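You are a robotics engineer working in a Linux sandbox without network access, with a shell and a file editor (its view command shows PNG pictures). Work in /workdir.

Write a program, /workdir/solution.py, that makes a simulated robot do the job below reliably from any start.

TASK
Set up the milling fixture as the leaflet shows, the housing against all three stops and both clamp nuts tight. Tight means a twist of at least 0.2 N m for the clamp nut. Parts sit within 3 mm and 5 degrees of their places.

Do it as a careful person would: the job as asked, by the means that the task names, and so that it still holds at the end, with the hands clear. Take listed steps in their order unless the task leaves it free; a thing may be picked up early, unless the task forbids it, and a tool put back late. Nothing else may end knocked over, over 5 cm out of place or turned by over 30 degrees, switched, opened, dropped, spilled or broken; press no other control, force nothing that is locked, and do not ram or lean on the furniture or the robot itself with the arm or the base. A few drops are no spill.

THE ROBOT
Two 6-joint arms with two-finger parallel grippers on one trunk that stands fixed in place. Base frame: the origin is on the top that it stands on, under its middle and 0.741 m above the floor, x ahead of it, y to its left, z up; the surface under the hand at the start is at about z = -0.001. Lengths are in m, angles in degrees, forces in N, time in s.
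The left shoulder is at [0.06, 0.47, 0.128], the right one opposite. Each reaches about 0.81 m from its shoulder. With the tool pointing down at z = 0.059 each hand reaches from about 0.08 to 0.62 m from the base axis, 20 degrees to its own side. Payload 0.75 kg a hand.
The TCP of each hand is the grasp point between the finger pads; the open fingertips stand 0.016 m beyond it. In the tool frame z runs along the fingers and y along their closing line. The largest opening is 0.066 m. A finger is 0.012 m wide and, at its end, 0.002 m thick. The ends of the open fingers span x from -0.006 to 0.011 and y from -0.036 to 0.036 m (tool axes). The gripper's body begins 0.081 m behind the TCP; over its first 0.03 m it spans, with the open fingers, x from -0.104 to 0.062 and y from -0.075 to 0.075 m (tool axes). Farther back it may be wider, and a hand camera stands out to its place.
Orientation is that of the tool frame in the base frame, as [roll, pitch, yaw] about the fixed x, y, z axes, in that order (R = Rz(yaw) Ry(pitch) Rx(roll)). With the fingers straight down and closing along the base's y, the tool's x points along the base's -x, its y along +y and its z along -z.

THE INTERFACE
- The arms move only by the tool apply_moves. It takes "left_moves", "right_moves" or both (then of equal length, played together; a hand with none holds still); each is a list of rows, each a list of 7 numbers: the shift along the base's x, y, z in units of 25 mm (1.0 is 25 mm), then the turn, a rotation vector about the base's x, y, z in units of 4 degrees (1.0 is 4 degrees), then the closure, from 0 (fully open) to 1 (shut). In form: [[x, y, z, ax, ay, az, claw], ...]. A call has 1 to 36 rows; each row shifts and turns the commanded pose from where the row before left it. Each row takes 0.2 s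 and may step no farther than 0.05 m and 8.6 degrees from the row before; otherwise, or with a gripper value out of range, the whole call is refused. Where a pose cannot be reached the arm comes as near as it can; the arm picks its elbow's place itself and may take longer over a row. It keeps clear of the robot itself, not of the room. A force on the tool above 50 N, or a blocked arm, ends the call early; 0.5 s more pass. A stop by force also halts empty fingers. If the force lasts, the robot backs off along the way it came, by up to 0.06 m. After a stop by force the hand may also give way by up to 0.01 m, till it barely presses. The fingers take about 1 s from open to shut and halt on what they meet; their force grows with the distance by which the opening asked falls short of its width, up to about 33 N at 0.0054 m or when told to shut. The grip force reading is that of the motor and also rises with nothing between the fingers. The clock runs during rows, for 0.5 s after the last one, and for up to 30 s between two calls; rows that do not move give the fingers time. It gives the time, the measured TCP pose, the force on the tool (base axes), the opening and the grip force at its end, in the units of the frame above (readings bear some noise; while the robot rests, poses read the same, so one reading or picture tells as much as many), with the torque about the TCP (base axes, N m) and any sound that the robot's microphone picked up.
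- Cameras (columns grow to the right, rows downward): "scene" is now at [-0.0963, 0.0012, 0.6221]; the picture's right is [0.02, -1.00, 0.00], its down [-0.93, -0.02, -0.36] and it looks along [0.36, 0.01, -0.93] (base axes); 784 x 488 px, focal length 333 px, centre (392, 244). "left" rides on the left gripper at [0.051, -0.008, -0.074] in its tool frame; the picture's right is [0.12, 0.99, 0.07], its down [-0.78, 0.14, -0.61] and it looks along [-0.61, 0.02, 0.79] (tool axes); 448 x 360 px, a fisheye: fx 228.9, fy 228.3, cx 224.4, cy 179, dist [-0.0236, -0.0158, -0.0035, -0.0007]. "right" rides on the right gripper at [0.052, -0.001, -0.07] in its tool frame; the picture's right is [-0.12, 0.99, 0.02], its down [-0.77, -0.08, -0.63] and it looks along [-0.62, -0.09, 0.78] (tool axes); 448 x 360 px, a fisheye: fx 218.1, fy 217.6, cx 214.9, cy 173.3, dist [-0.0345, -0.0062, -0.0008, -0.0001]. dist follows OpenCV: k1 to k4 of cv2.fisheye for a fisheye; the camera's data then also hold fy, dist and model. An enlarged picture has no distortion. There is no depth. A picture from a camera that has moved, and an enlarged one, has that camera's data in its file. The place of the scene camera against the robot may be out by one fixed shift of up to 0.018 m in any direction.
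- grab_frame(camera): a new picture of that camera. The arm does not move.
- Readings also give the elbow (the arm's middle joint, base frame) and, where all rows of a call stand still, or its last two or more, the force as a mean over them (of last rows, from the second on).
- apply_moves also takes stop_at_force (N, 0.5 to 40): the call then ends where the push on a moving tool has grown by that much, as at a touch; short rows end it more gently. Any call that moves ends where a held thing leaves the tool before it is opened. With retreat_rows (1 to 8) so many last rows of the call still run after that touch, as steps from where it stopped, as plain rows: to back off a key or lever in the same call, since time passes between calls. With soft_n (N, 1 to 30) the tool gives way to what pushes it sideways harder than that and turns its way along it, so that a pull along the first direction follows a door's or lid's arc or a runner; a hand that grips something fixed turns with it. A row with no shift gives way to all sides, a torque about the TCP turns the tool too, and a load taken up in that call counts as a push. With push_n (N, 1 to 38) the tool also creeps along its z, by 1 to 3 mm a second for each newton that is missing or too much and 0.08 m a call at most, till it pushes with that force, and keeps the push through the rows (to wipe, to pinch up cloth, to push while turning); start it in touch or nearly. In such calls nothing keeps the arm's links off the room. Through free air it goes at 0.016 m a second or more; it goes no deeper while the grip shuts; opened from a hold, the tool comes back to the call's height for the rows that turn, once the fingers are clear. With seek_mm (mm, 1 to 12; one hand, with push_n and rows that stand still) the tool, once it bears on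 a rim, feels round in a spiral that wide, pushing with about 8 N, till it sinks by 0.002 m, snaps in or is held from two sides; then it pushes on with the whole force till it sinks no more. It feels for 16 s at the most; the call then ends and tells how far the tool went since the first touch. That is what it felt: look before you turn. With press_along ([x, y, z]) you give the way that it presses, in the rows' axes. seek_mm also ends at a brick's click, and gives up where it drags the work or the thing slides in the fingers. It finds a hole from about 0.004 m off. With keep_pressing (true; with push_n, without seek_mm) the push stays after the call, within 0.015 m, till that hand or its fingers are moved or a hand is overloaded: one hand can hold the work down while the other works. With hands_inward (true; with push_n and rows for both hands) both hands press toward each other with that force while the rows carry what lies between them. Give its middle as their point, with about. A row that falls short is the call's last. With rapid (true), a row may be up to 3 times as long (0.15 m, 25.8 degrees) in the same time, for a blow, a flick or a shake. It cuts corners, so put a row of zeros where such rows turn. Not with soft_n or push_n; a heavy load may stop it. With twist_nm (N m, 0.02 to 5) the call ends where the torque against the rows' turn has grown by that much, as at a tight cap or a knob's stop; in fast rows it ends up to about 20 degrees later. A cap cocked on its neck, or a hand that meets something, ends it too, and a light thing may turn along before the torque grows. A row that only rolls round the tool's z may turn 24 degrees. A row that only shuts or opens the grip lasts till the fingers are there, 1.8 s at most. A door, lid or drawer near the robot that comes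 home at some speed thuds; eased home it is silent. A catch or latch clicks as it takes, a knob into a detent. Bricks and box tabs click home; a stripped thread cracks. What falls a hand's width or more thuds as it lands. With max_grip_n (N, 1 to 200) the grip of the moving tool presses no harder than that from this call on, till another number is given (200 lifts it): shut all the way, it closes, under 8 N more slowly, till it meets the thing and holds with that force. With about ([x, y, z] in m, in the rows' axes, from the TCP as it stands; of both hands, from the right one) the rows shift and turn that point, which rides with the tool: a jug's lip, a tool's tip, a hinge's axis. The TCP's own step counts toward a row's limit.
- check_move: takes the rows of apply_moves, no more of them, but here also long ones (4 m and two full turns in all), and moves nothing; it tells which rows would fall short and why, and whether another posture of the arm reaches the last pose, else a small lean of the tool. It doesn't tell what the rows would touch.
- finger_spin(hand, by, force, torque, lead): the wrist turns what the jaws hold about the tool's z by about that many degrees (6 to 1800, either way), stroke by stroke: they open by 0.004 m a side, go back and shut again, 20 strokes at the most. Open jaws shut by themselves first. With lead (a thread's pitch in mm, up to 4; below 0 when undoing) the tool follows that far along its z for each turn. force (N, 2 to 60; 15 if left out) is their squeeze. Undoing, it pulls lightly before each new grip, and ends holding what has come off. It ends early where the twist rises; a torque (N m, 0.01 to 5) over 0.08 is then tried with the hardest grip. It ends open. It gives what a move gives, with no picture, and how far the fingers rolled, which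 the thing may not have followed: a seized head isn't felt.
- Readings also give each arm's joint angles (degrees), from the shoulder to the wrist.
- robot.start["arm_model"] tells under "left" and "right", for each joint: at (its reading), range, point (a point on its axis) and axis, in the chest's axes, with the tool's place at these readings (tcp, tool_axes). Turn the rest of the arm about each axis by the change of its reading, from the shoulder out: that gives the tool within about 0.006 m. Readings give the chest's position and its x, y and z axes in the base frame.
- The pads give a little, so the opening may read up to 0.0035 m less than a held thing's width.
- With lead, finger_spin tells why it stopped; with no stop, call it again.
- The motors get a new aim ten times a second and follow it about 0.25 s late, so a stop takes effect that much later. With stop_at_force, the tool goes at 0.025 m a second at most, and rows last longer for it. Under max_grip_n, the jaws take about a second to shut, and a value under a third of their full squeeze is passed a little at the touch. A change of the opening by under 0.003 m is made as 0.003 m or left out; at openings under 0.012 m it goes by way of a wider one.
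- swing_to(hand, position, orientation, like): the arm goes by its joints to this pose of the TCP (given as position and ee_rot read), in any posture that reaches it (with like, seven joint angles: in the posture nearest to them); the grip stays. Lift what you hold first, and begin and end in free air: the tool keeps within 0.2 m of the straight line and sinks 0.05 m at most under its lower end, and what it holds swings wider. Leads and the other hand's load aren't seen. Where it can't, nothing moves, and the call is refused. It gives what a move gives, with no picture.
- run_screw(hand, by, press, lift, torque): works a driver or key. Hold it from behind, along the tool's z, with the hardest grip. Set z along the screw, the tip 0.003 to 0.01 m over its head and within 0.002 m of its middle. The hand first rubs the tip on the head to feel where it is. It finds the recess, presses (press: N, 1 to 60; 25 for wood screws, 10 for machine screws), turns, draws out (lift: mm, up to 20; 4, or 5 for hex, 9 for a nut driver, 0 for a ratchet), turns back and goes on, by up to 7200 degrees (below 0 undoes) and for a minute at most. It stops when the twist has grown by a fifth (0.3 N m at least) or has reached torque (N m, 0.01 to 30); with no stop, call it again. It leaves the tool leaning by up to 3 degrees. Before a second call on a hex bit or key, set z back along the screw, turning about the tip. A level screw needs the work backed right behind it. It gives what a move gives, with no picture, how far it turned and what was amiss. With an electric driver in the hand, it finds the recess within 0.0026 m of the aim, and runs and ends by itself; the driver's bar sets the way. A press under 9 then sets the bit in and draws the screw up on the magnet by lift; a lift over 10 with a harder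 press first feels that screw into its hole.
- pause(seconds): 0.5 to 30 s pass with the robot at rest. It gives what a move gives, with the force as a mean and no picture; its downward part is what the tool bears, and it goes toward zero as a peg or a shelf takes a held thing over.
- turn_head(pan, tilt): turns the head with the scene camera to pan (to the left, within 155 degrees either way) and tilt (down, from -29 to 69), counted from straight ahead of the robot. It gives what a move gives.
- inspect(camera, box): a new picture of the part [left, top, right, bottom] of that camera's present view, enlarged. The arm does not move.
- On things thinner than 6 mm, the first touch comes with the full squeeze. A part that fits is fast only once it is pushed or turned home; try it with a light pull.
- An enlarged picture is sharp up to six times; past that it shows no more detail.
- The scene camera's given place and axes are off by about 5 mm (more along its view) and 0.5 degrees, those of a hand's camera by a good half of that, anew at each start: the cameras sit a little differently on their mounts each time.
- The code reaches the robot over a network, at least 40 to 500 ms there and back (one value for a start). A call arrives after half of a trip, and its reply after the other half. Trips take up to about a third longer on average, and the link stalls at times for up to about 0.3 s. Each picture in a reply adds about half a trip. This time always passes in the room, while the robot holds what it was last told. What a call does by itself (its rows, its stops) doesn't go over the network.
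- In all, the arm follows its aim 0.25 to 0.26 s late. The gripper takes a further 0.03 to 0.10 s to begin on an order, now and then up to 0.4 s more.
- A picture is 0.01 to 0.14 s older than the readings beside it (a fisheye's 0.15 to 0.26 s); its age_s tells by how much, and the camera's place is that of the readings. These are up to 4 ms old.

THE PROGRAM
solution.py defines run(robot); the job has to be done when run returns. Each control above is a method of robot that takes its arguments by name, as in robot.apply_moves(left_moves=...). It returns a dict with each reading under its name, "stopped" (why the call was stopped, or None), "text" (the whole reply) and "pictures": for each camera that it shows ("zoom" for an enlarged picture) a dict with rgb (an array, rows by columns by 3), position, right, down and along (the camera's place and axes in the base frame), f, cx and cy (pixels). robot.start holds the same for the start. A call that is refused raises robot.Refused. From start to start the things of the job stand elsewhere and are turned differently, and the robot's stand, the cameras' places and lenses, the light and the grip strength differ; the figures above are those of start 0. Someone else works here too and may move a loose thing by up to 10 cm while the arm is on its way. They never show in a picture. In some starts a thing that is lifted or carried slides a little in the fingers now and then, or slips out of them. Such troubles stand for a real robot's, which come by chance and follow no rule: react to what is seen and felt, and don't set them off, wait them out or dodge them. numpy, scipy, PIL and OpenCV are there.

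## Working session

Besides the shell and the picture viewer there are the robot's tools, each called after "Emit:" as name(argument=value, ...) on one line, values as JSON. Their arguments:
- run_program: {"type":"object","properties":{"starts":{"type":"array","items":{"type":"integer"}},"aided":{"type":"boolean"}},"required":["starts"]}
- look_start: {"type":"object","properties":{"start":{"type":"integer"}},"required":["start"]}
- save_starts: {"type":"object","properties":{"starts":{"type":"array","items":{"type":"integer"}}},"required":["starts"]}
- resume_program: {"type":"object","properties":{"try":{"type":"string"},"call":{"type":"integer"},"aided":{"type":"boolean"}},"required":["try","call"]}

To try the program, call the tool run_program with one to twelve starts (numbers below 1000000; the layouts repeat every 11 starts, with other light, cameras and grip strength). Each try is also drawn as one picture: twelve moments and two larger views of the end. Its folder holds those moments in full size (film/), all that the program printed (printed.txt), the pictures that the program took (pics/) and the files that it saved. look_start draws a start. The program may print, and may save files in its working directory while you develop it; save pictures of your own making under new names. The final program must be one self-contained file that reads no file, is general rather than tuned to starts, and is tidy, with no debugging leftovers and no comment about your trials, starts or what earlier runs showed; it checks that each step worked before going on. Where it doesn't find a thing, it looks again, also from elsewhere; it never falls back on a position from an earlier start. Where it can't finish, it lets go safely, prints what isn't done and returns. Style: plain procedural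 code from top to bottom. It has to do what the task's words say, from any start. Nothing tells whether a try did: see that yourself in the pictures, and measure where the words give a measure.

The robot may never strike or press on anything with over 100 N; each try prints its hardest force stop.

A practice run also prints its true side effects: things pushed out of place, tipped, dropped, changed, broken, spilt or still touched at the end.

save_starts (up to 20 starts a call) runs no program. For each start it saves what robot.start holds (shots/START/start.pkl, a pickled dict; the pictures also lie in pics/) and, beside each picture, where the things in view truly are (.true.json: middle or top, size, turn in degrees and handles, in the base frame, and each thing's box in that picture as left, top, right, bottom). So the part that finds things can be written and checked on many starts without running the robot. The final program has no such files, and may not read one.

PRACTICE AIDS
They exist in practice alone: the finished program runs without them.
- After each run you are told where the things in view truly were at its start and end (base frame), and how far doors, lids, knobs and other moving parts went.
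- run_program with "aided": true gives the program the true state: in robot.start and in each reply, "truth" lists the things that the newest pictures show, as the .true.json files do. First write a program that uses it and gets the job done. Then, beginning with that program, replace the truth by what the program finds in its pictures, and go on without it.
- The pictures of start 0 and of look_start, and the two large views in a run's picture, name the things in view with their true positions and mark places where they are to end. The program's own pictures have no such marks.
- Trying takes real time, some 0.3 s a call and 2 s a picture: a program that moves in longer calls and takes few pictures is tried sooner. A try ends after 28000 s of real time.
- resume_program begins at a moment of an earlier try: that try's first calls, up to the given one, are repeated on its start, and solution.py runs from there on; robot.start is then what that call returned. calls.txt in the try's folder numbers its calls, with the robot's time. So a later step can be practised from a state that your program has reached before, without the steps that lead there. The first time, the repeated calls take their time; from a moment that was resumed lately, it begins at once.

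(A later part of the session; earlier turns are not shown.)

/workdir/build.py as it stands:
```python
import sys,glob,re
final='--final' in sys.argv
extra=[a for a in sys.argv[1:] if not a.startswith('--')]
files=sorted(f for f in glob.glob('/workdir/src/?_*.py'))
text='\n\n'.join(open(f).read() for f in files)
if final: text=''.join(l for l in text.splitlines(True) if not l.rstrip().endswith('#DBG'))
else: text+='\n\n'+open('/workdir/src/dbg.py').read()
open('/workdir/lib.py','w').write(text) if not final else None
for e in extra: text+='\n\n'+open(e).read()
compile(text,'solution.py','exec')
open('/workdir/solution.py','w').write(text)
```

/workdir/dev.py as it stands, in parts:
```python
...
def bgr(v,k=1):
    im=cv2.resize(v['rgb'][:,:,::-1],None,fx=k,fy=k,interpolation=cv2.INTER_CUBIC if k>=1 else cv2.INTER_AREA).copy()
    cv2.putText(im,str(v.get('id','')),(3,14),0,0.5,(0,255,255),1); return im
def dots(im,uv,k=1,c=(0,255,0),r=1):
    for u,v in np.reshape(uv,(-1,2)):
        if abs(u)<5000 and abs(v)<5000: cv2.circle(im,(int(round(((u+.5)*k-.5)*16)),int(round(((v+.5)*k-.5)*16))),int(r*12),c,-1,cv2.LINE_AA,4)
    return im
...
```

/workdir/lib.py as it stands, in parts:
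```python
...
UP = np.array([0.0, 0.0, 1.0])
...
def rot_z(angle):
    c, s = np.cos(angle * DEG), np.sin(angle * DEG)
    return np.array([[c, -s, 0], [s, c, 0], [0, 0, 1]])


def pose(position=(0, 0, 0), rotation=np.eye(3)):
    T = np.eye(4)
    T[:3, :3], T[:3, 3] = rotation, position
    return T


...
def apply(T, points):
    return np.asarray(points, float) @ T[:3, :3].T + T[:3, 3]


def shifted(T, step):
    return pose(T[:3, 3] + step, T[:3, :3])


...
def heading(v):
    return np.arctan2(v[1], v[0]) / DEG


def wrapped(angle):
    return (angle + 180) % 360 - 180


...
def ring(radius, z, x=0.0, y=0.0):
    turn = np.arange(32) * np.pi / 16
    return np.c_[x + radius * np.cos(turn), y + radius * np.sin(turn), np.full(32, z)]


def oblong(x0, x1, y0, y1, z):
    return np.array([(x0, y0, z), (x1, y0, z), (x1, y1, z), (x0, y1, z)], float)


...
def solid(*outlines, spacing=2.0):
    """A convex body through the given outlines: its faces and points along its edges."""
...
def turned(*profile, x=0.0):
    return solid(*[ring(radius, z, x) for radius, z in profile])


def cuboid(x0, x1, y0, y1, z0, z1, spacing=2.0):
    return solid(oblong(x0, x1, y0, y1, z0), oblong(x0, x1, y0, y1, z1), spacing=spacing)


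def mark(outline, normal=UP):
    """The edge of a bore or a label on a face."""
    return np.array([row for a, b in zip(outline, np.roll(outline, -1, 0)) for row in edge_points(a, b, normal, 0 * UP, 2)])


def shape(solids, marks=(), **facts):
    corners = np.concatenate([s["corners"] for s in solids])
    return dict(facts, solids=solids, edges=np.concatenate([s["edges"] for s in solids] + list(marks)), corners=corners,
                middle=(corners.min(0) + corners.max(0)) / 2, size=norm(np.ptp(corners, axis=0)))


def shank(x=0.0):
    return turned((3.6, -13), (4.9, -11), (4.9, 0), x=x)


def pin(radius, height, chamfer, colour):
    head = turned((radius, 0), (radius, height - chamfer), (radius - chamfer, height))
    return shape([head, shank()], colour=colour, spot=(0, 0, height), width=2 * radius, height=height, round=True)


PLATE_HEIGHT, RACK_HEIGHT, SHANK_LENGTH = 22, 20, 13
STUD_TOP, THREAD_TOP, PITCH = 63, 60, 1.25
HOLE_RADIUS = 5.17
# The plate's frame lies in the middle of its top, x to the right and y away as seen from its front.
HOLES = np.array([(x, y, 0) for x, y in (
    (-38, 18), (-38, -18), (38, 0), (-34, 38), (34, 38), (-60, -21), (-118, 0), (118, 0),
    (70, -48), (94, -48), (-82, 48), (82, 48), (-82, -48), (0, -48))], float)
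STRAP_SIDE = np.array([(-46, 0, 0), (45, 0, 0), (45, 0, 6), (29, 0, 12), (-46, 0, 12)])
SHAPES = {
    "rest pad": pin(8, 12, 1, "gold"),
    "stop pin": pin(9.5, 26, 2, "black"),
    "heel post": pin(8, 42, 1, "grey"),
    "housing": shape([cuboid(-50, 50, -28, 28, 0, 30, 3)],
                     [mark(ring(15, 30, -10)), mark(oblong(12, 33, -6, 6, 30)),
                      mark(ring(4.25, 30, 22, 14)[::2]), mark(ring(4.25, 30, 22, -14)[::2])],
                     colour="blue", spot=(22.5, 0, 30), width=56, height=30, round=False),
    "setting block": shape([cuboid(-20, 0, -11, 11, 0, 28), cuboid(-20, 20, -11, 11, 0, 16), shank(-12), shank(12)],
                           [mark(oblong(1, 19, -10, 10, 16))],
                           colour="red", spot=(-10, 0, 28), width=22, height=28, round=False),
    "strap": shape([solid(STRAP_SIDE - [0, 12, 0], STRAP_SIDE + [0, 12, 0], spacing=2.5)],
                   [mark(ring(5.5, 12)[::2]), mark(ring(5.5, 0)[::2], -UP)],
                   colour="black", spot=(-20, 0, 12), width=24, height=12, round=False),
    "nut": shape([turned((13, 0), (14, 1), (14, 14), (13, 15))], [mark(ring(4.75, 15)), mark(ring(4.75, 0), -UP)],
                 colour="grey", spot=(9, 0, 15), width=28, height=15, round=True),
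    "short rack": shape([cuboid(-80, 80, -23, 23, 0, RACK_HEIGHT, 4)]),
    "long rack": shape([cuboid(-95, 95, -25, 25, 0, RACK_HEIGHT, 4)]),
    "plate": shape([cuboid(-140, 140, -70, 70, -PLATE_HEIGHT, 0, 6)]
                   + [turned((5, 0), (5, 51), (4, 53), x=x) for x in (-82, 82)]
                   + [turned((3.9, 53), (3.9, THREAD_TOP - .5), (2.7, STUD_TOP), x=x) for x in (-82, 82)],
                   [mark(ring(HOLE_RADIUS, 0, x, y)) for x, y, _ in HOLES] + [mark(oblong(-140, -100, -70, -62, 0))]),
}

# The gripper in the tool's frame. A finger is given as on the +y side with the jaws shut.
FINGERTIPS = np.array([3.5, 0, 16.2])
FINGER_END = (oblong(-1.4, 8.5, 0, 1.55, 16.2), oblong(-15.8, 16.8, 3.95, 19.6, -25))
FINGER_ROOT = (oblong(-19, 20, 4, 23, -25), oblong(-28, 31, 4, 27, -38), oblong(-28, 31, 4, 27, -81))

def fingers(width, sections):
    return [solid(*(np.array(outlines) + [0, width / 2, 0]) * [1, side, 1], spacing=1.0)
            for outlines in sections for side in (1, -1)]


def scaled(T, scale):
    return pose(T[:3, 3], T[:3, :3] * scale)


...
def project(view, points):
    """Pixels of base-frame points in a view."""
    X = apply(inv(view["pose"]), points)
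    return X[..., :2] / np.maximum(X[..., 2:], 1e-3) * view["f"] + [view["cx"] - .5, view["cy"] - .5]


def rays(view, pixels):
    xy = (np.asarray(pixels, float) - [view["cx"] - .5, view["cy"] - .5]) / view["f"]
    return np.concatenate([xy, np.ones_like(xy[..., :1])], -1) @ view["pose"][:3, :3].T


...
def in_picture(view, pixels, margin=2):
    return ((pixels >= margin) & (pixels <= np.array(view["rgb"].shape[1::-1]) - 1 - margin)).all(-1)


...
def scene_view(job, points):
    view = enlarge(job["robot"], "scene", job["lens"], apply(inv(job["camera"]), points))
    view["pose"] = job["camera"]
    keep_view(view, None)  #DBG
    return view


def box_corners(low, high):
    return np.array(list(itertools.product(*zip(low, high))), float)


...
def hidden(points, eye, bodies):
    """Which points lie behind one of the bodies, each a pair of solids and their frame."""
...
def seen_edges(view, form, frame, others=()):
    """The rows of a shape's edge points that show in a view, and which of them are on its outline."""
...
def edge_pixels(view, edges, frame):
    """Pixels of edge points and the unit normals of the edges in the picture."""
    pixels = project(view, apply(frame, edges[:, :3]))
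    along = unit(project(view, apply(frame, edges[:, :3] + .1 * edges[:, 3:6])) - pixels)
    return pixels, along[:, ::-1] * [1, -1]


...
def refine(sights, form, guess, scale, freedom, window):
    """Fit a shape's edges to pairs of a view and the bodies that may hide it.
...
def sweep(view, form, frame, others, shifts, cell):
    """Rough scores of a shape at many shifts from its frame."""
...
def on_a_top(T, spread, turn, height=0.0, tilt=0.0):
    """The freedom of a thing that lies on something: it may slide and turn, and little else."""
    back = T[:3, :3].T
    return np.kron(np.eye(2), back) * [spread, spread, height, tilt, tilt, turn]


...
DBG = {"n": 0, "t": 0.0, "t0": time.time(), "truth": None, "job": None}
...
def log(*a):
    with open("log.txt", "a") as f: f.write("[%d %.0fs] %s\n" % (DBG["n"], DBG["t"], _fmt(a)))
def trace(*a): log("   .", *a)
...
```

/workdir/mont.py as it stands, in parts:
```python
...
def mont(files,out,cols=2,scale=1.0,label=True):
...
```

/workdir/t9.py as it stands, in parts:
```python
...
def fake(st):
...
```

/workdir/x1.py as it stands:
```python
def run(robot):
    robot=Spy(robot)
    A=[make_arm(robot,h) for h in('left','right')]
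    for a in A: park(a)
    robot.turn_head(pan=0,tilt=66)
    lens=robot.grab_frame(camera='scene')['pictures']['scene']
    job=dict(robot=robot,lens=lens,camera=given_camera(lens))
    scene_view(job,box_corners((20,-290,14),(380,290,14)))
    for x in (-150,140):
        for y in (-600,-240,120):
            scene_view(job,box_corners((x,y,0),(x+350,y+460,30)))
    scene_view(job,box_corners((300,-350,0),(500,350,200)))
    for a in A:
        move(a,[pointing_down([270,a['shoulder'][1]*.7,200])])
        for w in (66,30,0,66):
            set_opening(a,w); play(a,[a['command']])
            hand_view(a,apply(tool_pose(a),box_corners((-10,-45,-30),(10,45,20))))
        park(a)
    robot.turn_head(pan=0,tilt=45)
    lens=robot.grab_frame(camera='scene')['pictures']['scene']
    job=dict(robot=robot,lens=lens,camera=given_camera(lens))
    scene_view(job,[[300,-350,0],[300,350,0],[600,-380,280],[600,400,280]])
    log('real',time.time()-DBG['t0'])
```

View /workdir/v/a.png

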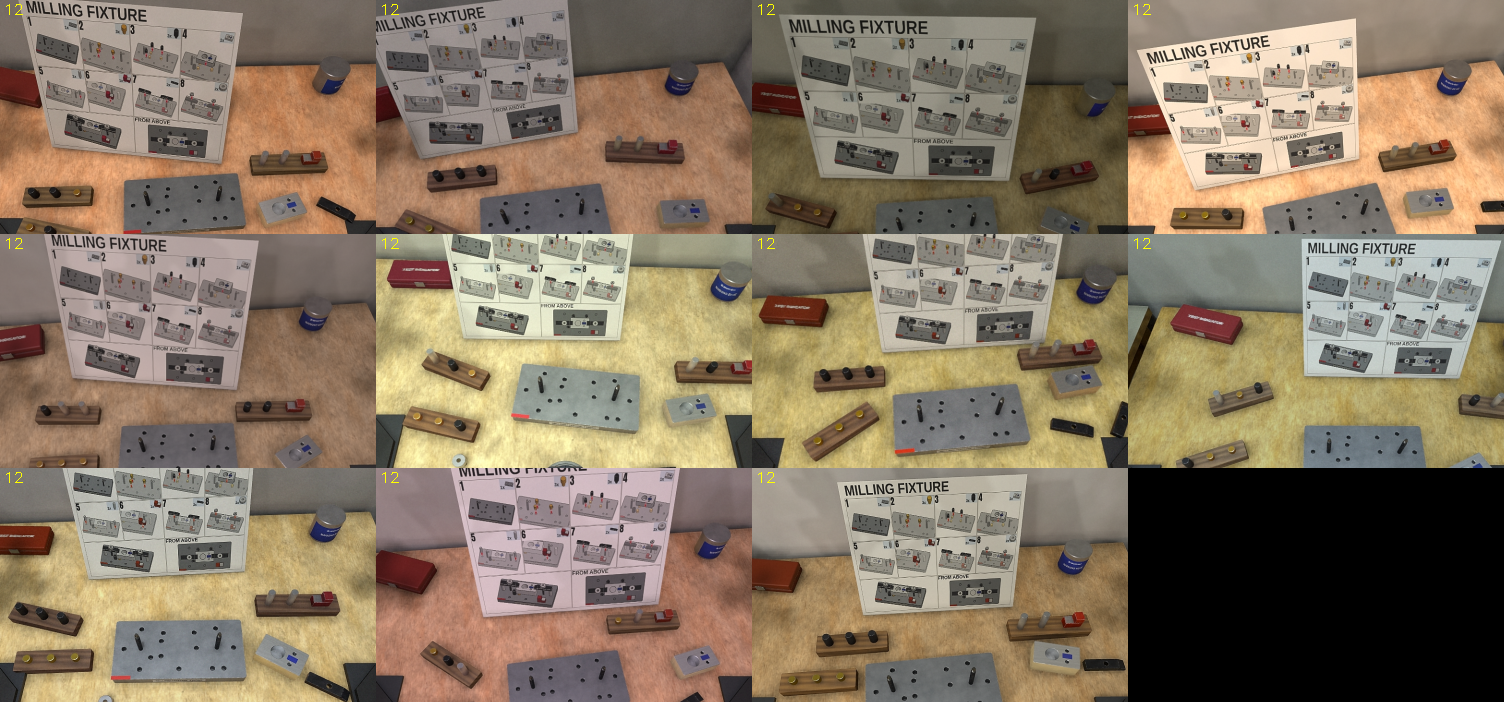

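```bash
cd /workdir && python3 - <<'EOF'
s=open('src/b_shapes.py').read()
a=s.index('def pin(');b=s.index('# The gripper in')
s=s[:a]+'''def pin(radius, height, chamfer, colour):
    head = turned((radius, 0), (radius, height - chamfer), (radius - chamfer, height))
    return shape([head, shank()], spots=[((0, 0, height - 2), colour)], width=2 * radius, height=height,
                 round=True, pegged=True)


PLATE_HEIGHT, RACK_HEIGHT, SHANK_LENGTH = 22, 20, 13
STUD_TOP, THREAD_TOP, PITCH = 63, 60, 1.25
HOLE_RADIUS = 5.17
# The plate's frame lies in the middle of its top, x to the right and y away as seen from its front.
HOLES = np.array([(x, y, 0) for x, y in (
    (-38, 18), (-38, -18), (38, 0), (-34, 38), (34, 38), (-60, -21), (-118, 0), (118, 0),
    (70, -48), (94, -48), (-82, 48), (82, 48), (-82, -48), (0, -48))], float)
# Middle and leeway of brightness, red against green and green against blue, counted from the plate's grey.
COLOURS = {"gold": ((-.3, .23, 1.05), (.5, .22, .57)), "black": ((-.9, 0, 0), (.52, .14, .14)),
           "grey": ((0, 0, 0), (.38, .09, .12)), "white": ((.5, 0, 0), (.6, .08, .1)),
           "red": ((-.6, .92, .13), (.45, .45, .55)), "blue": ((-.43, -.1, -.68), (.45, .25, .38))}
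STRAP_SIDE = np.array([(-46, 0, 0), (45, 0, 0), (45, 0, 6), (29, 0, 12), (-46, 0, 12)])
LEAFLET_SIDE = np.array([(0, 0, 0), (0, 205, 0), (0, 205, 283)])
SHAPES = {
    "rest pad": pin(8, 12, 1, "gold"),
    "stop pin": pin(9.5, 26, 2, "black"),
    "heel post": pin(8, 42, 1, "grey"),
    "housing": shape([cuboid(-50, 50, -28, 28, 0, 30, 3)],
                     [mark(ring(15, 30, -10)), mark(oblong(12, 33, -6, 6, 30)),
                      mark(ring(4.25, 30, 22, 14)[::2]), mark(ring(4.25, 30, 22, -14)[::2])],
                     spots=[((22.5, 0, 30), "blue")], width=56, height=30, round=False, pegged=False),
    "setting block": shape([cuboid(-20, 0, -11, 11, 0, 28), cuboid(-20, 20, -11, 11, 0, 16), shank(-12), shank(12)],
                           [mark(oblong(1, 19, -10, 10, 16))],
                           spots=[((-10, 0, 24), "red")], width=22, height=28, round=False, pegged=True),
    "strap": shape([solid(STRAP_SIDE - [0, 12, 0], STRAP_SIDE + [0, 12, 0], spacing=2.5)],
                   [mark(ring(5.5, 12)[::2]), mark(ring(5.5, 0)[::2], -UP)],
                   spots=[((x, 0, 8), "black") for x in (-36, -18, 18)], width=24, height=12, round=False, pegged=False),
    "nut": shape([turned((13, 0), (14, 1), (14, 14), (13, 15))], [mark(ring(4.75, 15)), mark(ring(4.75, 0), -UP)],
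                 spots=[(spot, "white") for spot in ring(9, 15)[::11]], width=28, height=15, round=True, pegged=False),
    "leaflet": shape([solid(LEAFLET_SIDE - [223, 0, 0], LEAFLET_SIDE + [223, 0, 0], spacing=10)],
                     spots=[((x, 30, 42), "white") for x in (-205, 205)]),
    "plate": shape([cuboid(-140, 140, -70, 70, -PLATE_HEIGHT, 0, 6)]
                   + [turned((5, 0), (5, 51), (4, 53), x=x) for x in (-82, 82)]
                   + [turned((3.9, 53), (3.9, THREAD_TOP - .5), (2.7, STUD_TOP), x=x) for x in (-82, 82)],
                   [mark(ring(HOLE_RADIUS, 0, x, y)) for x, y, _ in HOLES] + [mark(oblong(-140, -100, -70, -62, 0))]),
}
# The leaflet's steps in their order: each part and its seat in the plate's frame (x, y, z, turn).
STEPS = ([("rest pad", (*hole, 0)) for hole in HOLES[:3]] + [("stop pin", (*hole, 0)) for hole in HOLES[3:6]]
         + [("housing", (-.5, .5, 12, 0))] + [("heel post", (*hole, 0)) for hole in HOLES[6:8]]
         + [("setting block", (82, -48, 0, 0)), ("strap", (-82, 0, 42, 0)), ("strap", (82, 0, 42, 180)),
            ("nut", (82, 0, 54, 0)), ("nut", (-82, 0, 54, 0))])

# The mast and the feet of the arms, in the base frame.
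ROBOT_BODY = [turned((50, 0), (50, 45)), turned((32, 45), (32, 110)),
              solid(oblong(-22, 22, -22, 22, 110), oblong(-118, -74, -22, 22, 470), spacing=99)]
ARM_FOOT = [cuboid(-190, 102, -102, 102, 0, 20, 99), cuboid(-160, 0, -55, 55, 20, 80, 99),
            turned((80, 20), (80, 80)), turned((60, 80), (60, 170))]

'''+s[b:]
s=s.replace('''

def fingers(width''','''
HAND = [(oblong(*sides, z0), oblong(*sides, z1)) for *sides, z0, z1 in (
    (20, 66, -28, 28, -66, -105), (-28, 28, -75, 75, -81, -105), (-112, 0, -36, 36, -98, -145), (-35, 35, -40, 40, -105, -230))]


def fingers(width''')
open('src/b_shapes.py','w').write(s)
EOF
cat > src/f_world.py <<'EOF'
# ---------------------------------------------------------------- what stands where

def bodies(job, without=None):
    """Everything that is known to stand in the room, as pairs of solids and their frame."""
    held = [arm["held"] for arm in job["arms"]]
    things = [thing for thing in job["things"] if not any(thing is other for other in (without, *held))]
    return ([(SHAPES[thing["kind"]]["solids"], scaled(thing["pose"], job["scale"])) for thing in things]
            + job["racks"] + [(SHAPES["plate"]["solids"], scaled(job["plate"], job["scale"])), (ROBOT_BODY, pose())]
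            + [(ARM_FOOT, pose(arm["shoulder"] * [1, 1, 0])) for arm in job["arms"]])


def distances(points, solids, frame):
    """About how far each point lies outside a body, up to 30 mm."""
    local, gaps = apply(inv(frame), points), np.full(len(points), 30.0)
    for body in solids:
        near = ((local - body["middle"]) ** 2).sum(1) < (body["radius"] + 30) ** 2
        if near.any():
            gaps[near] = np.minimum(gaps[near], (local[near] @ body["normals"].T - body["offsets"]).max(1))
    return gaps


def lattice(outlines, counts):
    """Points all through a body between oblong outlines."""
    a, b, c = (t.reshape(-1, 1) for t in np.meshgrid(*(np.linspace(0, 1, n) for n in counts)))
    layers = [o[0] + a * (o[1] - o[0]) + b * (o[3] - o[0]) for o in outlines]
    return np.concatenate([low + c * (high - low) for low, high in zip(layers, layers[1:])])


FINGER_POINTS = np.r_[lattice(FINGER_END, (5, 3, 9)), lattice(FINGER_ROOT, (6, 3, 4))]
HAND_POINTS = np.concatenate([lattice(part, (6, 6, 3)) for part in HAND])


def hand_gaps(job, T, width, around):
    """The room between the hand at T and the table and each body, less a margin that grows behind the fingertips."""
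    finger = FINGER_POINTS + [0, width / 2, 0]
    points = np.r_[finger, finger * [1, -1, 1], HAND_POINTS]
    margin, points = .5 + .05 * (FINGERTIPS[2] - points[:, 2]), apply(T, points)
    return np.array([(gaps - margin).min() for gaps in
                     [points[:, 2] - job["table"]] + [distances(points, *body) for body in around]])


def clearance(job, T, width):
    return hand_gaps(job, T, width, bodies(job)).min()


def seat_pose(job, seat):
    return job["plate"] @ pose(np.array(seat[:3]) * job["scale"], rot_z(seat[3]))


def middle_of(job, thing):
    return apply(thing["pose"], SHAPES[thing["kind"]]["middle"] * job["scale"])
EOF
cat > src/h_survey.py <<'EOF'
# ---------------------------------------------------------------- finding the parts

def tints(view, points):
    if "tints" not in view:
        view["tints"] = cv2.blur(view["tone"], (5, 5)) @ np.float32([[1 / 3, 1, 0], [1 / 3, -1, 1], [1 / 3, 0, -1]])
    column, row = np.clip(project(view, points) + .5, 0, np.array(view["rgb"].shape[1::-1]) - 1).astype(int).T
    return view["tints"][row, column]


def plate_grey(job, view):
    spots = np.array(list(itertools.product(range(-120, 121, 20), (-58, -30, 8, 58), [0])))
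    return np.median(tints(view, apply(job["plate"], spots * job["scale"])), axis=0)


def ground(low, high, cell):
    return np.mgrid[low[0]:high[0]:cell, low[1]:high[1]:cell, 0:1].reshape(3, -1).T


def table_views(job):
    """Enlarged pictures of the table from the head, each with the places that it is to be searched at."""
    views = []
    for x, y in itertools.product((-140, 150), (-620, -207, 207)):
        view = scene_view(job, box_corners((x - 30, y - 30, 0), (x + 320, y + 445, 50)))
        views.append(dict(view, places=ground((x, y), (x + 290, y + 415), 2.5), grey=job["grey"]))
    return views


def search(job, views, kind, rests, cell=2.5, most=8):
    """Where a shape may be, in one of the poses that it can rest in. Gives pairs of score and pose, the best first."""
    form, scale, around = SHAPES[kind], job["scale"], bodies(job)
    rough = []
    for view, rest in itertools.product(views, rests):
        places = view["places"]
        for spot, colour in form["spots"]:
            middle, leeway = COLOURS[colour]
            seen = tints(view, places + apply(scaled(rest, scale), spot)) - view["grey"]
            places = places[(np.abs(seen - middle) < leeway).all(1)]
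        patches = places[:, :2] // 150 @ [100, 1]
        for patch in np.unique(patches):
            near = places[patches == patch]
            scores = sweep(view, form, scaled(shifted(rest, near.mean(0)), scale), [], near - near.mean(0), cell)
            rough += [(scores[i], shifted(rest, near[i]), view) for i in np.argsort(-scores)[:30] if scores[i] > .15]
    tried, found = [], []
    for _, T, view in sorted(rough, key=lambda entry: -entry[0]):
        if len(tried) < most and all(norm(T[:3, 3] - U[:3, 3]) > .3 * form["size"] or T[:3, 0] @ U[:3, 0] < .5 for U in tried):
            tried.append(T)
            floor = [([cuboid(-40, 40, -40, 40, -20, 0, 99)], T)] if T[2, 2] > .9 else []
            T, score = refine([(view, floor)], form, T, scale, on_a_top(T, 2 * cell, 0 if form.get("round") else 5), 1.5 * cell)
            if min(distances(apply(T, [form["middle"] * scale]), *body)[0] for body in around) > 3:
                found.append((score, T))
    return sorted(found, key=lambda entry: -entry[0])


def standing_poses(job, kind):
    form = SHAPES[kind]
    height = job["table"] + form["pegged"] * RACK_HEIGHT * job["scale"]
    return [pose(UP * height, rot_z(yaw)) for yaw in ([0] if form["round"] else np.arange(0, 360, 7.5))]


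def survey(job, views):
    """Add the parts that are not yet accounted for to the known things."""
    def lacking(kind):
        return sum(step[0] == kind for step in STEPS) - sum(thing["kind"] == kind for thing in job["things"])

    found = [(score, kind, T) for kind in dict(STEPS) if lacking(kind)
             for score, T in search(job, views, kind, standing_poses(job, kind))]
    for score, kind, T in sorted(found, key=lambda entry: -entry[0]):
        thing = {"kind": kind, "pose": T, "step": None, "tried": []}
        free = min(distances([middle_of(job, thing)], *body)[0] for body in bodies(job)) > 3
        if free: trace("survey", kind, score, T[:3, 3], heading(T[:, 0]), lacking(kind))  #DBG
        if score > .3 and lacking(kind) and free:
            job["things"].append(thing)


def find_leaflet(job):
    view = scene_view(job, np.array([(260, -420, 0), (260, 420, 0), (560, -380, 200), (560, 380, 200)]))
    view.update(places=ground((240, -260), (500, 260), 6), grey=job["grey"])
    rests = [pose(UP * job["table"], rot_z(yaw)) for yaw in range(-120, -59, 3)]
    for score, T in search(job, [view], "leaflet", rests, 6, 1):
        log("leaflet", score, T[:3, 3], heading(T[:, 0]))  #DBG
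        job["things"].append({"kind": "leaflet", "pose": T, "step": None})


def note_racks(job):
    """The racks lie under the rows of pegged parts."""
    feet = [thing["pose"][:3, 3] for thing in job["things"] if SHAPES[thing["kind"]].get("pegged")]
    for a, b in itertools.combinations(feet, 2):
        length = norm(b - a) / job["scale"]
        if length < 74:
            frame = scaled(pose(a, rot_z(heading(b - a))), job["scale"])
            job["racks"].append(([cuboid(-34, length + 34, -24, 24, -RACK_HEIGHT, 0, 99)], frame))
EOF
cat > t10.py <<'EOF'
from t9 import *
import lib,sys
L=[]
lib.log=lambda *a:L.append(a);lib.trace=lambda *a:L.append(a)
for st in map(int,sys.argv[1:]):
    job,V,T,tr=fake(st);job['racks']=[];job['arms']=[dict(held=None,shoulder=np.array([60,y,128.])) for y in(470,-470)]
    job['grey']=plate_grey(job,V[0]);L.clear()
    it=iter([V[7]]+V[1:7]);lib.scene_view=lambda j,p:next(it)
    t0=time.time();find_leaflet(job);vs=table_views(job)
    survey(job,vs);note_racks(job)
    bad=[]
    for k,P in T:
        c=[t['pose'] for t in job['things'] if t['kind']==k]
        if not c: bad.append((k,'none'));continue
        Q=min(c,key=lambda Q:norm(Q[:3,3]-P[:3,3]));d=norm(Q[:3,3]-P[:3,3]);a=0 if SHAPES[k]['round'] else wrapped(heading(Q[:,0])-heading(P[:,0]))
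        if d>3 or abs(a)>3: bad.append((k,round(d,1).item(),round(a)))
    lf=[t for t in job['things'] if t['kind']=='leaflet']
    print(st,'%.1fs'%(time.time()-t0),len(job['racks']),bad,'leaflet',[('%.2f'%l[1],apply(lf[0]['pose'],[0,102*job['scale'],0]).round()[:2].tolist(),round(l[3])) for l in L if l[0]=='leaflet'])
    print('    ',' '.join('%s %.2f/%.2f'%(k[:5],min([l[2] for l in L if l[1]==k and l[5]]+[1]),max([l[2] for l in L if l[1]==k and not l[5]]+[0])) for k in dict(STEPS)))
EOF
sed -n 9,11p x1.py; python3 build.py; python3 t10.py 0 1 2 3 4 5 6 7 8 9 10
```

```text
    for x in (-150,140):
        for y in (-600,-240,120):
            scene_view(job,box_corners((x,y,0),(x+350,y+460,30)))
0 9.2s 6 [] leaflet [('0.43', [395.0, 122.0], -96)]
     rest  0.58/0.10 stop  0.56/0.00 housi 0.55/0.00 heel  0.56/0.00 setti 0.52/0.27 strap 0.61/0.38 nut 0.65/0.00
1 8.4s 6 [('setting block', 4.4, 2)] leaflet [('0.40', [570.0, 216.0], -80)]
     rest  0.54/0.00 stop  0.48/0.24 housi 0.55/0.17 heel  0.52/0.30 setti 0.48/0.29 strap 0.54/0.36 nut 0.61/0.00
2 8.7s 6 [] leaflet [('0.49', [386.0, 29.0], -91)]
     rest  0.59/0.11 stop  0.48/0.20 housi 0.53/0.00 heel  0.59/0.33 setti 0.47/0.27 strap 0.60/0.38 nut 0.59/0.00
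3 8.5s 6 [] leaflet [('0.36', [422.0, 120.0], -80)]
     rest  0.49/0.08 stop  0.53/0.25 housi 0.64/0.00 heel  0.55/0.35 setti 0.51/0.26 strap 0.63/0.41 nut 0.62/0.00
4 8.5s 6 [] leaflet [('0.23', [450.0, 73.0], -91)]
     rest  0.54/0.00 stop  0.47/0.17 housi 0.50/0.00 heel  0.54/0.28 setti 0.46/0.00 strap 0.53/0.47 nut 0.57/0.00
5 8.9s 6 [] leaflet [('0.39', [549.0, 65.0], -93)]
     rest  0.59/0.07 stop  0.48/0.29 housi 0.51/0.28 heel  0.54/0.30 setti 0.48/0.34 strap 0.65/0.34 nut 0.62/0.21
6 8.0s 6 [] leaflet [('0.37', [605.0, -55.0], -84)]
     rest  0.42/0.21 stop  0.46/0.43 housi 0.54/0.00 heel  0.38/0.33 setti 0.48/0.28 strap 0.50/0.26 nut 0.56/0.00
7 8.2s 6 [('stop pin', 3.2, 0), ('setting block', 3.7, 4)] leaflet [('0.38', [554.0, -168.0], -90)]
     rest  0.65/0.27 stop  0.52/0.36 housi 0.61/0.11 heel  0.59/0.26 setti 0.50/0.34 strap 0.61/0.41 nut 0.64/0.00
8 8.6s 6 [] leaflet [('0.24', [607.0, 62.0], -105)]
     rest  0.61/0.11 stop  0.55/0.40 housi 0.63/0.00 heel  0.54/0.34 setti 0.53/0.37 strap 0.70/0.33 nut 0.68/0.00
9 8.5s 4 [('heel post', 423.3, 0)] leaflet [('0.44', [448.0, -44.0], -85)]
     rest  0.58/0.13 stop  0.56/0.27 housi 0.59/0.00 heel  0.43/0.30 setti 0.51/0.34 strap 0.69/0.34 nut 0.63/0.00
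10 8.0s 4 [('heel post', 'none'), ('heel post', 'none'), ('setting block', 'none')] leaflet [('0.09', [357.0, -97.0], -69)]
     rest  0.57/0.17 stop  0.59/0.29 housi 0.62/0.14 heel  0.17/0.00 setti 0.18/0.00 strap 0.66/0.00 nut 0.65/0.00
```

```bash
cd /workdir && cat > t11.py <<'EOF'
from t9 import *
# corners read off the montage (x/.48)
for st,off,c in((2,(752,0),[(780,14),(1035,16),(1009,181),(819,179)]),(3,(1128,0),[(1137,50),(1356,19),(1359,158),(1195,189)]),(10,(752,468),[(838,482),(1026,475),(1013,601),(863,614)])):
    job,V,T,tr=fake(st);v=V[7];s=job['scale'];l=[t for t in tr if t['name']=='leaflet'][0]
    F=pose([l['centre'][0]*1000,l['centre'][1]*1000,job['table']],rot_z(l['yaw']))
    r=rays(v,(np.array(c)-off)/.48);o=v['pose'][:3,3];z=job['table']+np.array([1,1,0,0])*l['size'][2]*1000
    print(apply(inv(F),o+r*((z-o[2])/r[:,2])[:,None])/s)
EOF
python3 t11.py
```

```text
[[-236.98   62.97  304.39]
 [ 239.86   65.46  304.39]
 [ 243.2  -108.34    0.  ]
 [-245.48 -110.68    0.  ]]
[[-207.67   54.85  263.59]
 [ 208.81   50.65  263.59]
 [ 210.44  -90.56    0.  ]
 [-209.9   -88.22    0.  ]]
[[-182.83   47.74  233.02]
 [ 181.68   44.29  233.02]
 [ 190.25  -64.61    0.  ]
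 [-186.02  -78.49    0.  ]]
```

```bash
cd /workdir && python3 - <<'EOF'
s=open('src/b_shapes.py').read()
s=s.replace("[(0, 0, 0), (0, 205, 0), (0, 205, 283)]","[(0, 0, 0), (0, 190, 0), (0, 150, 265)]")
s=s.replace("LEAFLET_SIDE - [223, 0, 0], LEAFLET_SIDE + [223, 0, 0]","LEAFLET_SIDE - [210, 0, 0], LEAFLET_SIDE + [210, 0, 0]").replace('((x, 30, 42), "white") for x in (-205, 205)','((x, 23, 40), "white") for x in (-182, 182)')
open('src/b_shapes.py','w').write(s)
s=open('src/h_survey.py').read()
s=s.replace("places[:, :2] // 150 @","places[:, :2] // (60 * cell) @")
s=s.replace("(500, 260), 6)","(560, 300), 8)")
s=s.replace('''    rests = [pose(UP * job["table"], rot_z(yaw)) for yaw in range(-120, -59, 3)]
    for score, T in search(job, [view], "leaflet", rests, 6, 1):''','''    rests = [pose(UP * job["table"], rot_z(yaw) * size / job["scale"])
             for yaw in range(-118, -61, 4) for size in np.arange(.91, 1.1, .03)]
    for score, T in search(job, [view], "leaflet", rests, 8, 1):''')
open('src/h_survey.py','w').write(s)
EOF
python3 build.py; python3 t10.py 0 1 2 3 4 5 6 7 8 9 10 | grep leafl
```

```text
0 9.4s 6 [] leaflet [('0.25', [447.0, 117.0], -93)]
1 8.4s 6 [('setting block', 4.4, 2)] leaflet [('0.63', [500.0, 190.0], -78)]
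2 9.2s 6 [] leaflet [('0.62', [402.0, 52.0], -91)]
3 9.1s 6 [] leaflet [('0.71', [400.0, 111.0], -77)]
4 8.5s 6 [] leaflet [('0.61', [500.0, 75.0], -96)]
5 8.7s 6 [] leaflet [('0.75', [477.0, 62.0], -91)]
6 8.4s 6 [] leaflet [('0.86', [533.0, -50.0], -86)]
7 8.2s 6 [('stop pin', 3.2, 0), ('setting block', 3.7, 4)] leaflet [('0.56', [513.0, -154.0], -91)]
8 8.7s 6 [] leaflet [('0.75', [530.0, 58.0], -86)]
9 8.9s 4 [('heel post', 423.3, 0)] leaflet [('0.50', [449.0, 5.0], -85)]
10 8.5s 6 [] leaflet [('0.65', [514.0, -0.0], -86)]
```

```bash
cd /workdir && cat > t11.py <<'EOF'
from t9 import *
import lib
ims=[]
for st in(9,6):
  job,V,T,tr=fake(st);s=job['scale'];g=plate_grey(job,V[0])
  for k,P in T:
    if k=='heel post':
      for i,v in enumerate(V[1:7]):
        p=project(v,P[:3,3]+UP*20)
        if in_picture(v,p,0):
            f=SHAPES[k];sh=ground((-8,-8),(8,8),2.5);sc=sweep(v,f,scaled(P,s),[],sh,2.5)
            Q,r=refine([(v,[([cuboid(-40,40,-40,40,-20,0,99)],P)])],f,P,s,on_a_top(P,5,0),4)
            print(st,i,P[:3,3],p,sc.max(),r,tints(v,apply(P,[[0,0,40*s]]))-g)
            e,o=seen_edges(v,f,scaled(Q,s));im=dots(bgr(v,3),edge_pixels(v,e,scaled(Q,s))[0][::2],3)
            x,y=(p*3).astype(int);ims.append(im[max(0,y-110):y+110,max(0,x-90):x+90])
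mont(ims,'v/a.png',8)
EOF
python3 t11.py
```

```text
9 1 [169.  217.   13.5] [101.12  30.33] 0.5340967 0.6771821713896341 [[0.11 0.02 0.02]]
9 2 [169.  217.   13.5] [608.04  28.22] 0.5580878 0.6806118986676017 [[0.13 0.01 0.02]]
9 4 [169.  217.   13.5] [  0.58 408.88] 0.24129617 0.6389578189843722 [[0.07 0.1  0.11]]
9 5 [169.  217.   13.5] [582.   398.83] 0.5374471 0.6846520449251864 [[0.11 0.02 0.02]]
9 3 [ 310.  -182.    13.5] [ 78.33 213.79] 0.47708637 0.506454418924626 [[0.04 0.03 0.04]]
9 4 [ 310.  -182.    13.5] [644.56 210.5 ] 0.46400338 0.5156055862889418 [[0.04 0.02 0.03]]
6 3 [ 381.   -225.     20.36] [148.46 106.46] 0.4203073 0.38157650550078853 [[-0.01  0.03  0.04]]
6 4 [ 381.   -225.     20.36] [719.56  97.37] 0.43504637 0.40091486574190965 [[-0.01  0.03  0.04]]
6 3 [ 387.   -278.     20.36] [222.23  99.59] 0.43545133 0.4635307906518572 [[-0.04  0.03  0.04]]
```

View /workdir/v/a.png

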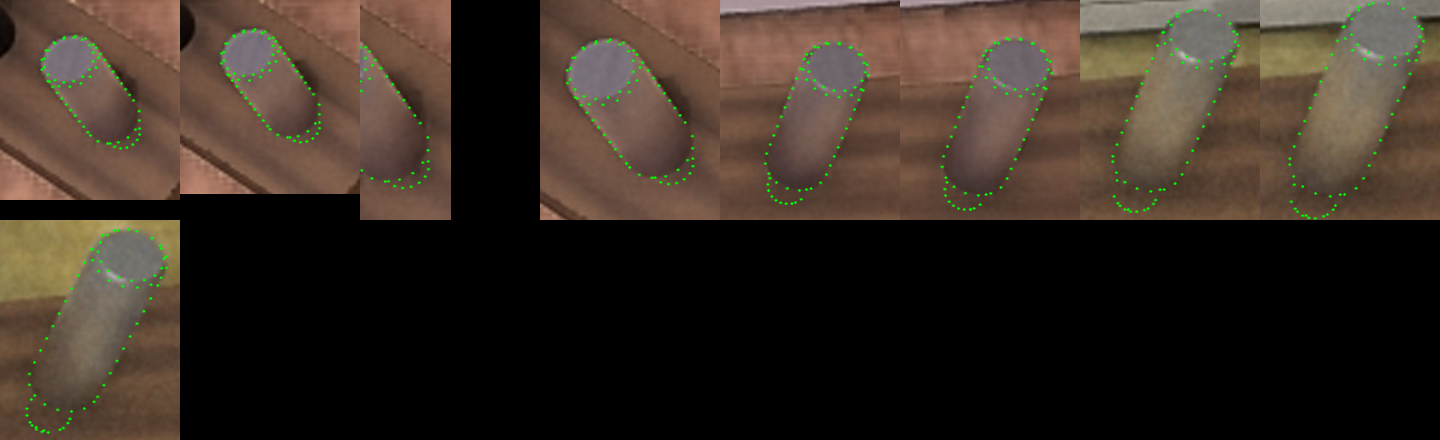

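```bash
cd /workdir && python3 - <<'EOF'
s=open('src/h_survey.py').read()
a=s.index('    rough = []');b=s.index('def standing_poses')
s=s[:a]+'''    rough = []
    for view in views:
        lift = UP * apply(scaled(rests[0], scale), form["middle"])[2]
        free = view["places"][~hidden(view["places"] + lift, view["pose"][:3, 3], around)]
        for rest in rests:
            places = free
            for spot, colour in form["spots"]:
                seen = tints(view, places + apply(scaled(rest, scale), spot)) - view["grey"]
                places = places[(np.abs(seen - COLOURS[colour][0]) < COLOURS[colour][1]).all(1)]
            patches = places[:, :2] // (60 * cell) @ [100, 1]
            for near in (places[patches == patch] for patch in np.unique(patches)):
                frame = shifted(rest, near.mean(0))
                scores = sweep(view, form, scaled(frame, scale), floor_under(frame), near - near.mean(0), cell)
                rough += [(scores[i], shifted(rest, near[i]), view) for i in np.argsort(-scores)[:40] if scores[i] > .15]
    tried, found = [], []
    for _, T, view in sorted(rough, key=lambda entry: -entry[0]):
        if len(tried) < most and all(norm((T - U)[:3, 3]) > .3 * form["size"] or T[:3, 0] @ U[:3, 0] < .5 for U in tried):
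            tried.append(T)
            freedom = on_a_top(T, 2 * cell, 0 if form.get("round") else 5)
            found.append(refine([(view, floor_under(T))], form, T, scale, freedom, 1.5 * cell)[::-1])
    return sorted(found, key=lambda entry: -entry[0])


def floor_under(T):
    """What hides the pegs of a part that stands upright at T."""
    return [(FLOOR, T)] if T[2, 2] > .9 else []


'''+s[b:]
open('src/h_survey.py','w').write(s)
s=open('src/b_shapes.py').read()
s=s.replace("\n# The gripper in","FLOOR = [cuboid(-60, 60, -60, 60, -20, 0, 99)]\n\n# The gripper in")
open('src/b_shapes.py','w').write(s)
EOF
cat >> t10.py <<'EOF'
    print('        false:',[(l[1],round(l[2],2).item(),l[3][:2].round().tolist()) for l in L if l[0]=='survey' and not l[5] and l[2]>.3])
EOF
python3 build.py; python3 t10.py 0 1 2 3 4 5 6 7 8 9 10 | cut -c1-170
```

```text
0 6.5s 6 [] leaflet [('0.25', [447.0, 117.0], -93)]
     rest  0.58/0.11 stop  0.56/0.19 housi 0.55/0.08 heel  0.56/0.30 setti 0.52/0.42 strap 0.61/0.30 nut 0.65/0.21
        false: [('setting block', 0.42, [324.0, -26.0]), ('heel post', 0.3, [342.0, 28.0]), ('strap', 0.3, [232.0, 339.0]), ('heel post', 0.3, [336.0, -18.0])]
1 5.9s 6 [('setting block', 4.4, 2)] leaflet [('0.63', [500.0, 190.0], -78)]
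     rest  0.54/0.09 stop  0.48/0.18 housi 0.55/0.00 heel  0.52/0.27 setti 0.48/0.29 strap 0.54/0.43 nut 0.61/0.00
        false: [('strap', 0.43, [-140.0, -410.0]), ('strap', 0.4, [-139.0, -536.0]), ('strap', 0.37, [-140.0, -489.0]), ('strap', 0.35, [-140.0, -496.0])]
2 6.1s 6 [] leaflet [('0.62', [402.0, 52.0], -91)]
     rest  0.59/0.11 stop  0.48/0.20 housi 0.53/0.00 heel  0.59/0.31 setti 0.47/0.30 strap 0.60/0.27 nut 0.59/0.00
        false: [('heel post', 0.31, [302.0, -97.0]), ('setting block', 0.3, [282.0, -355.0]), ('heel post', 0.3, [34.0, 135.0])]
3 6.1s 6 [('nut', 137.9, 0)] leaflet [('0.71', [400.0, 111.0], -77)]
     rest  0.49/0.08 stop  0.53/0.14 housi 0.64/0.00 heel  0.55/0.35 setti 0.48/0.37 strap 0.63/0.22 nut 0.62/0.00
        false: [('setting block', 0.37, [331.0, -29.0]), ('heel post', 0.35, [332.0, 3.0])]
4 5.8s 6 [] leaflet [('0.61', [500.0, 75.0], -96)]
     rest  0.53/0.10 stop  0.47/0.18 housi 0.50/0.00 heel  0.54/0.28 setti 0.46/0.35 strap 0.53/0.26 nut 0.57/0.00
        false: [('setting block', 0.35, [380.0, -62.0])]
5 5.6s 6 [] leaflet [('0.75', [477.0, 62.0], -91)]
     rest  0.59/0.07 stop  0.48/0.29 housi 0.51/0.00 heel  0.54/0.24 setti 0.48/0.34 strap 0.65/0.00 nut 0.62/0.00
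        false: [('setting block', 0.34, [374.0, -59.0]), ('setting block', 0.32, [374.0, -80.0])]
6 5.5s 6 [] leaflet [('0.86', [533.0, -50.0], -86)]
     rest  0.42/0.25 stop  0.46/0.19 housi 0.54/0.00 heel  0.38/0.24 setti 0.48/0.28 strap 0.50/0.40 nut 0.56/0.11
        false: [('strap', 0.4, [-142.0, -529.0]), ('strap', 0.36, [-142.0, -488.0])]
7 5.5s 6 [('stop pin', 3.1, 0), ('setting block', 3.9, 2)] leaflet [('0.56', [513.0, -154.0], -91)]
     rest  0.65/0.16 stop  0.52/0.26 housi 0.61/0.00 heel  0.59/0.35 setti 0.49/0.32 strap 0.61/0.12 nut 0.64/0.00
        false: [('heel post', 0.35, [315.0, -354.0]), ('setting block', 0.32, [429.0, -97.0]), ('setting block', 0.3, [317.0, -510.0]), ('setting block', 0.3, [-89.0, -28
8 5.8s 6 [] leaflet [('0.75', [530.0, 58.0], -86)]
     rest  0.62/0.12 stop  0.55/0.18 housi 0.63/0.00 heel  0.54/0.34 setti 0.53/0.37 strap 0.70/0.32 nut 0.68/0.00
        false: [('setting block', 0.37, [429.0, -71.0]), ('heel post', 0.34, [15.0, 154.0]), ('strap', 0.32, [311.0, 387.0]), ('setting block', 0.31, [430.0, -92.0]), ('h
9 5.9s 6 [] leaflet [('0.50', [449.0, 5.0], -85)]
     rest  0.58/0.13 stop  0.56/0.29 housi 0.59/0.00 heel  0.52/0.43 setti 0.51/0.00 strap 0.69/0.23 nut 0.63/0.00
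        false: [('heel post', 0.43, [-79.0, 95.0]), ('heel post', 0.3, [371.0, -87.0])]
10 5.8s 6 [] leaflet [('0.65', [514.0, -0.0], -86)]
     rest  0.57/0.16 stop  0.59/0.30 housi 0.62/0.00 heel  0.62/0.26 setti 0.50/0.29 strap 0.66/0.16 nut 0.65/0.00
        false: [('stop pin', 0.3, [431.0, -46.0])]
```

```bash
cd /workdir && sed -i 's/ROBOT_BODY = \[/MAST = [/; s/^              solid(oblong(-22/        solid(oblong(-22/' src/b_shapes.py && sed -i 's/ROBOT_BODY/MAST/' src/f_world.py && sed -i 's/    form, scale, around = SHAPES\[kind\], job\["scale"\], bodies(job)/    form, scale = SHAPES[kind], job["scale"]\n    around = [body for body in bodies(job) if body[0] is not MAST]/' src/h_survey.py && python3 build.py && cat > t11.py <<'EOF'
from t9 import *
V=views('runs/010_start7')[-4:]
job,_,T,tr=fake(7);g=lambda im:(255*(im/255.)**.6).astype('u1');ims=[];raw=[]
for v,k in zip(V,('housing','strap','setting block','nut')):
    P=[p for n,p in T if n==k][0];s=v['job']['scale'];f=SHAPES[k]
    for flip in(180,0):
        Q,r=refine([(v,floor_under(P))],f,P@pose(rotation=rot_z(flip)),s,on_a_top(P,5,3,1),4);print(k,flip,r,Q[:3,3]-P[:3,3])
    e,o=seen_edges(v,f,scaled(Q,s),floor_under(Q));raw.append(g(bgr(v,.87)));ims.append(dots(g(bgr(v,.87)),edge_pixels(v,e,scaled(Q,s))[0],.87))
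for st in(0,3,5,8):
    job,V,T,tr=fake(st);s=job['scale'];P=[p for n,p in T if n=='setting block'][0];f=SHAPES['setting block'];v=V[4]
    Q,r=refine([(v,floor_under(P))],f,P,s,on_a_top(P,5,3),4);e,o=seen_edges(v,f,scaled(Q,s),floor_under(Q))
    x,y=(project(v,Q[:3,3]+UP*15)*4).astype(int);ims.append(dots(bgr(v,4),edge_pixels(v,e,scaled(Q,s))[0],4)[y-150:y+150,x-190:x+190])
mont(raw+ims,'v/a.png',4)
EOF
python3 t11.py
```

```text
housing 180 0.4744577664618047 [ 0.98 -0.37 -0.22]
housing 0 0.8251956136681764 [ 0.94 -0.38 -0.21]
strap 180 0.5241162577137207 [-1.1   1.07  0.24]
strap 0 0.6558302710515707 [-0.1  -0.98 -1.08]
setting block 180 0.4100410064020784 [ 1.07 -1.92 -0.26]
setting block 0 0.8042848307330314 [ 0.86 -0.1   0.65]
nut 180 0.8132156676949888 [0.08 0.31 0.7 ]
nut 0 0.8132336995297612 [0.08 0.31 0.7 ]
```

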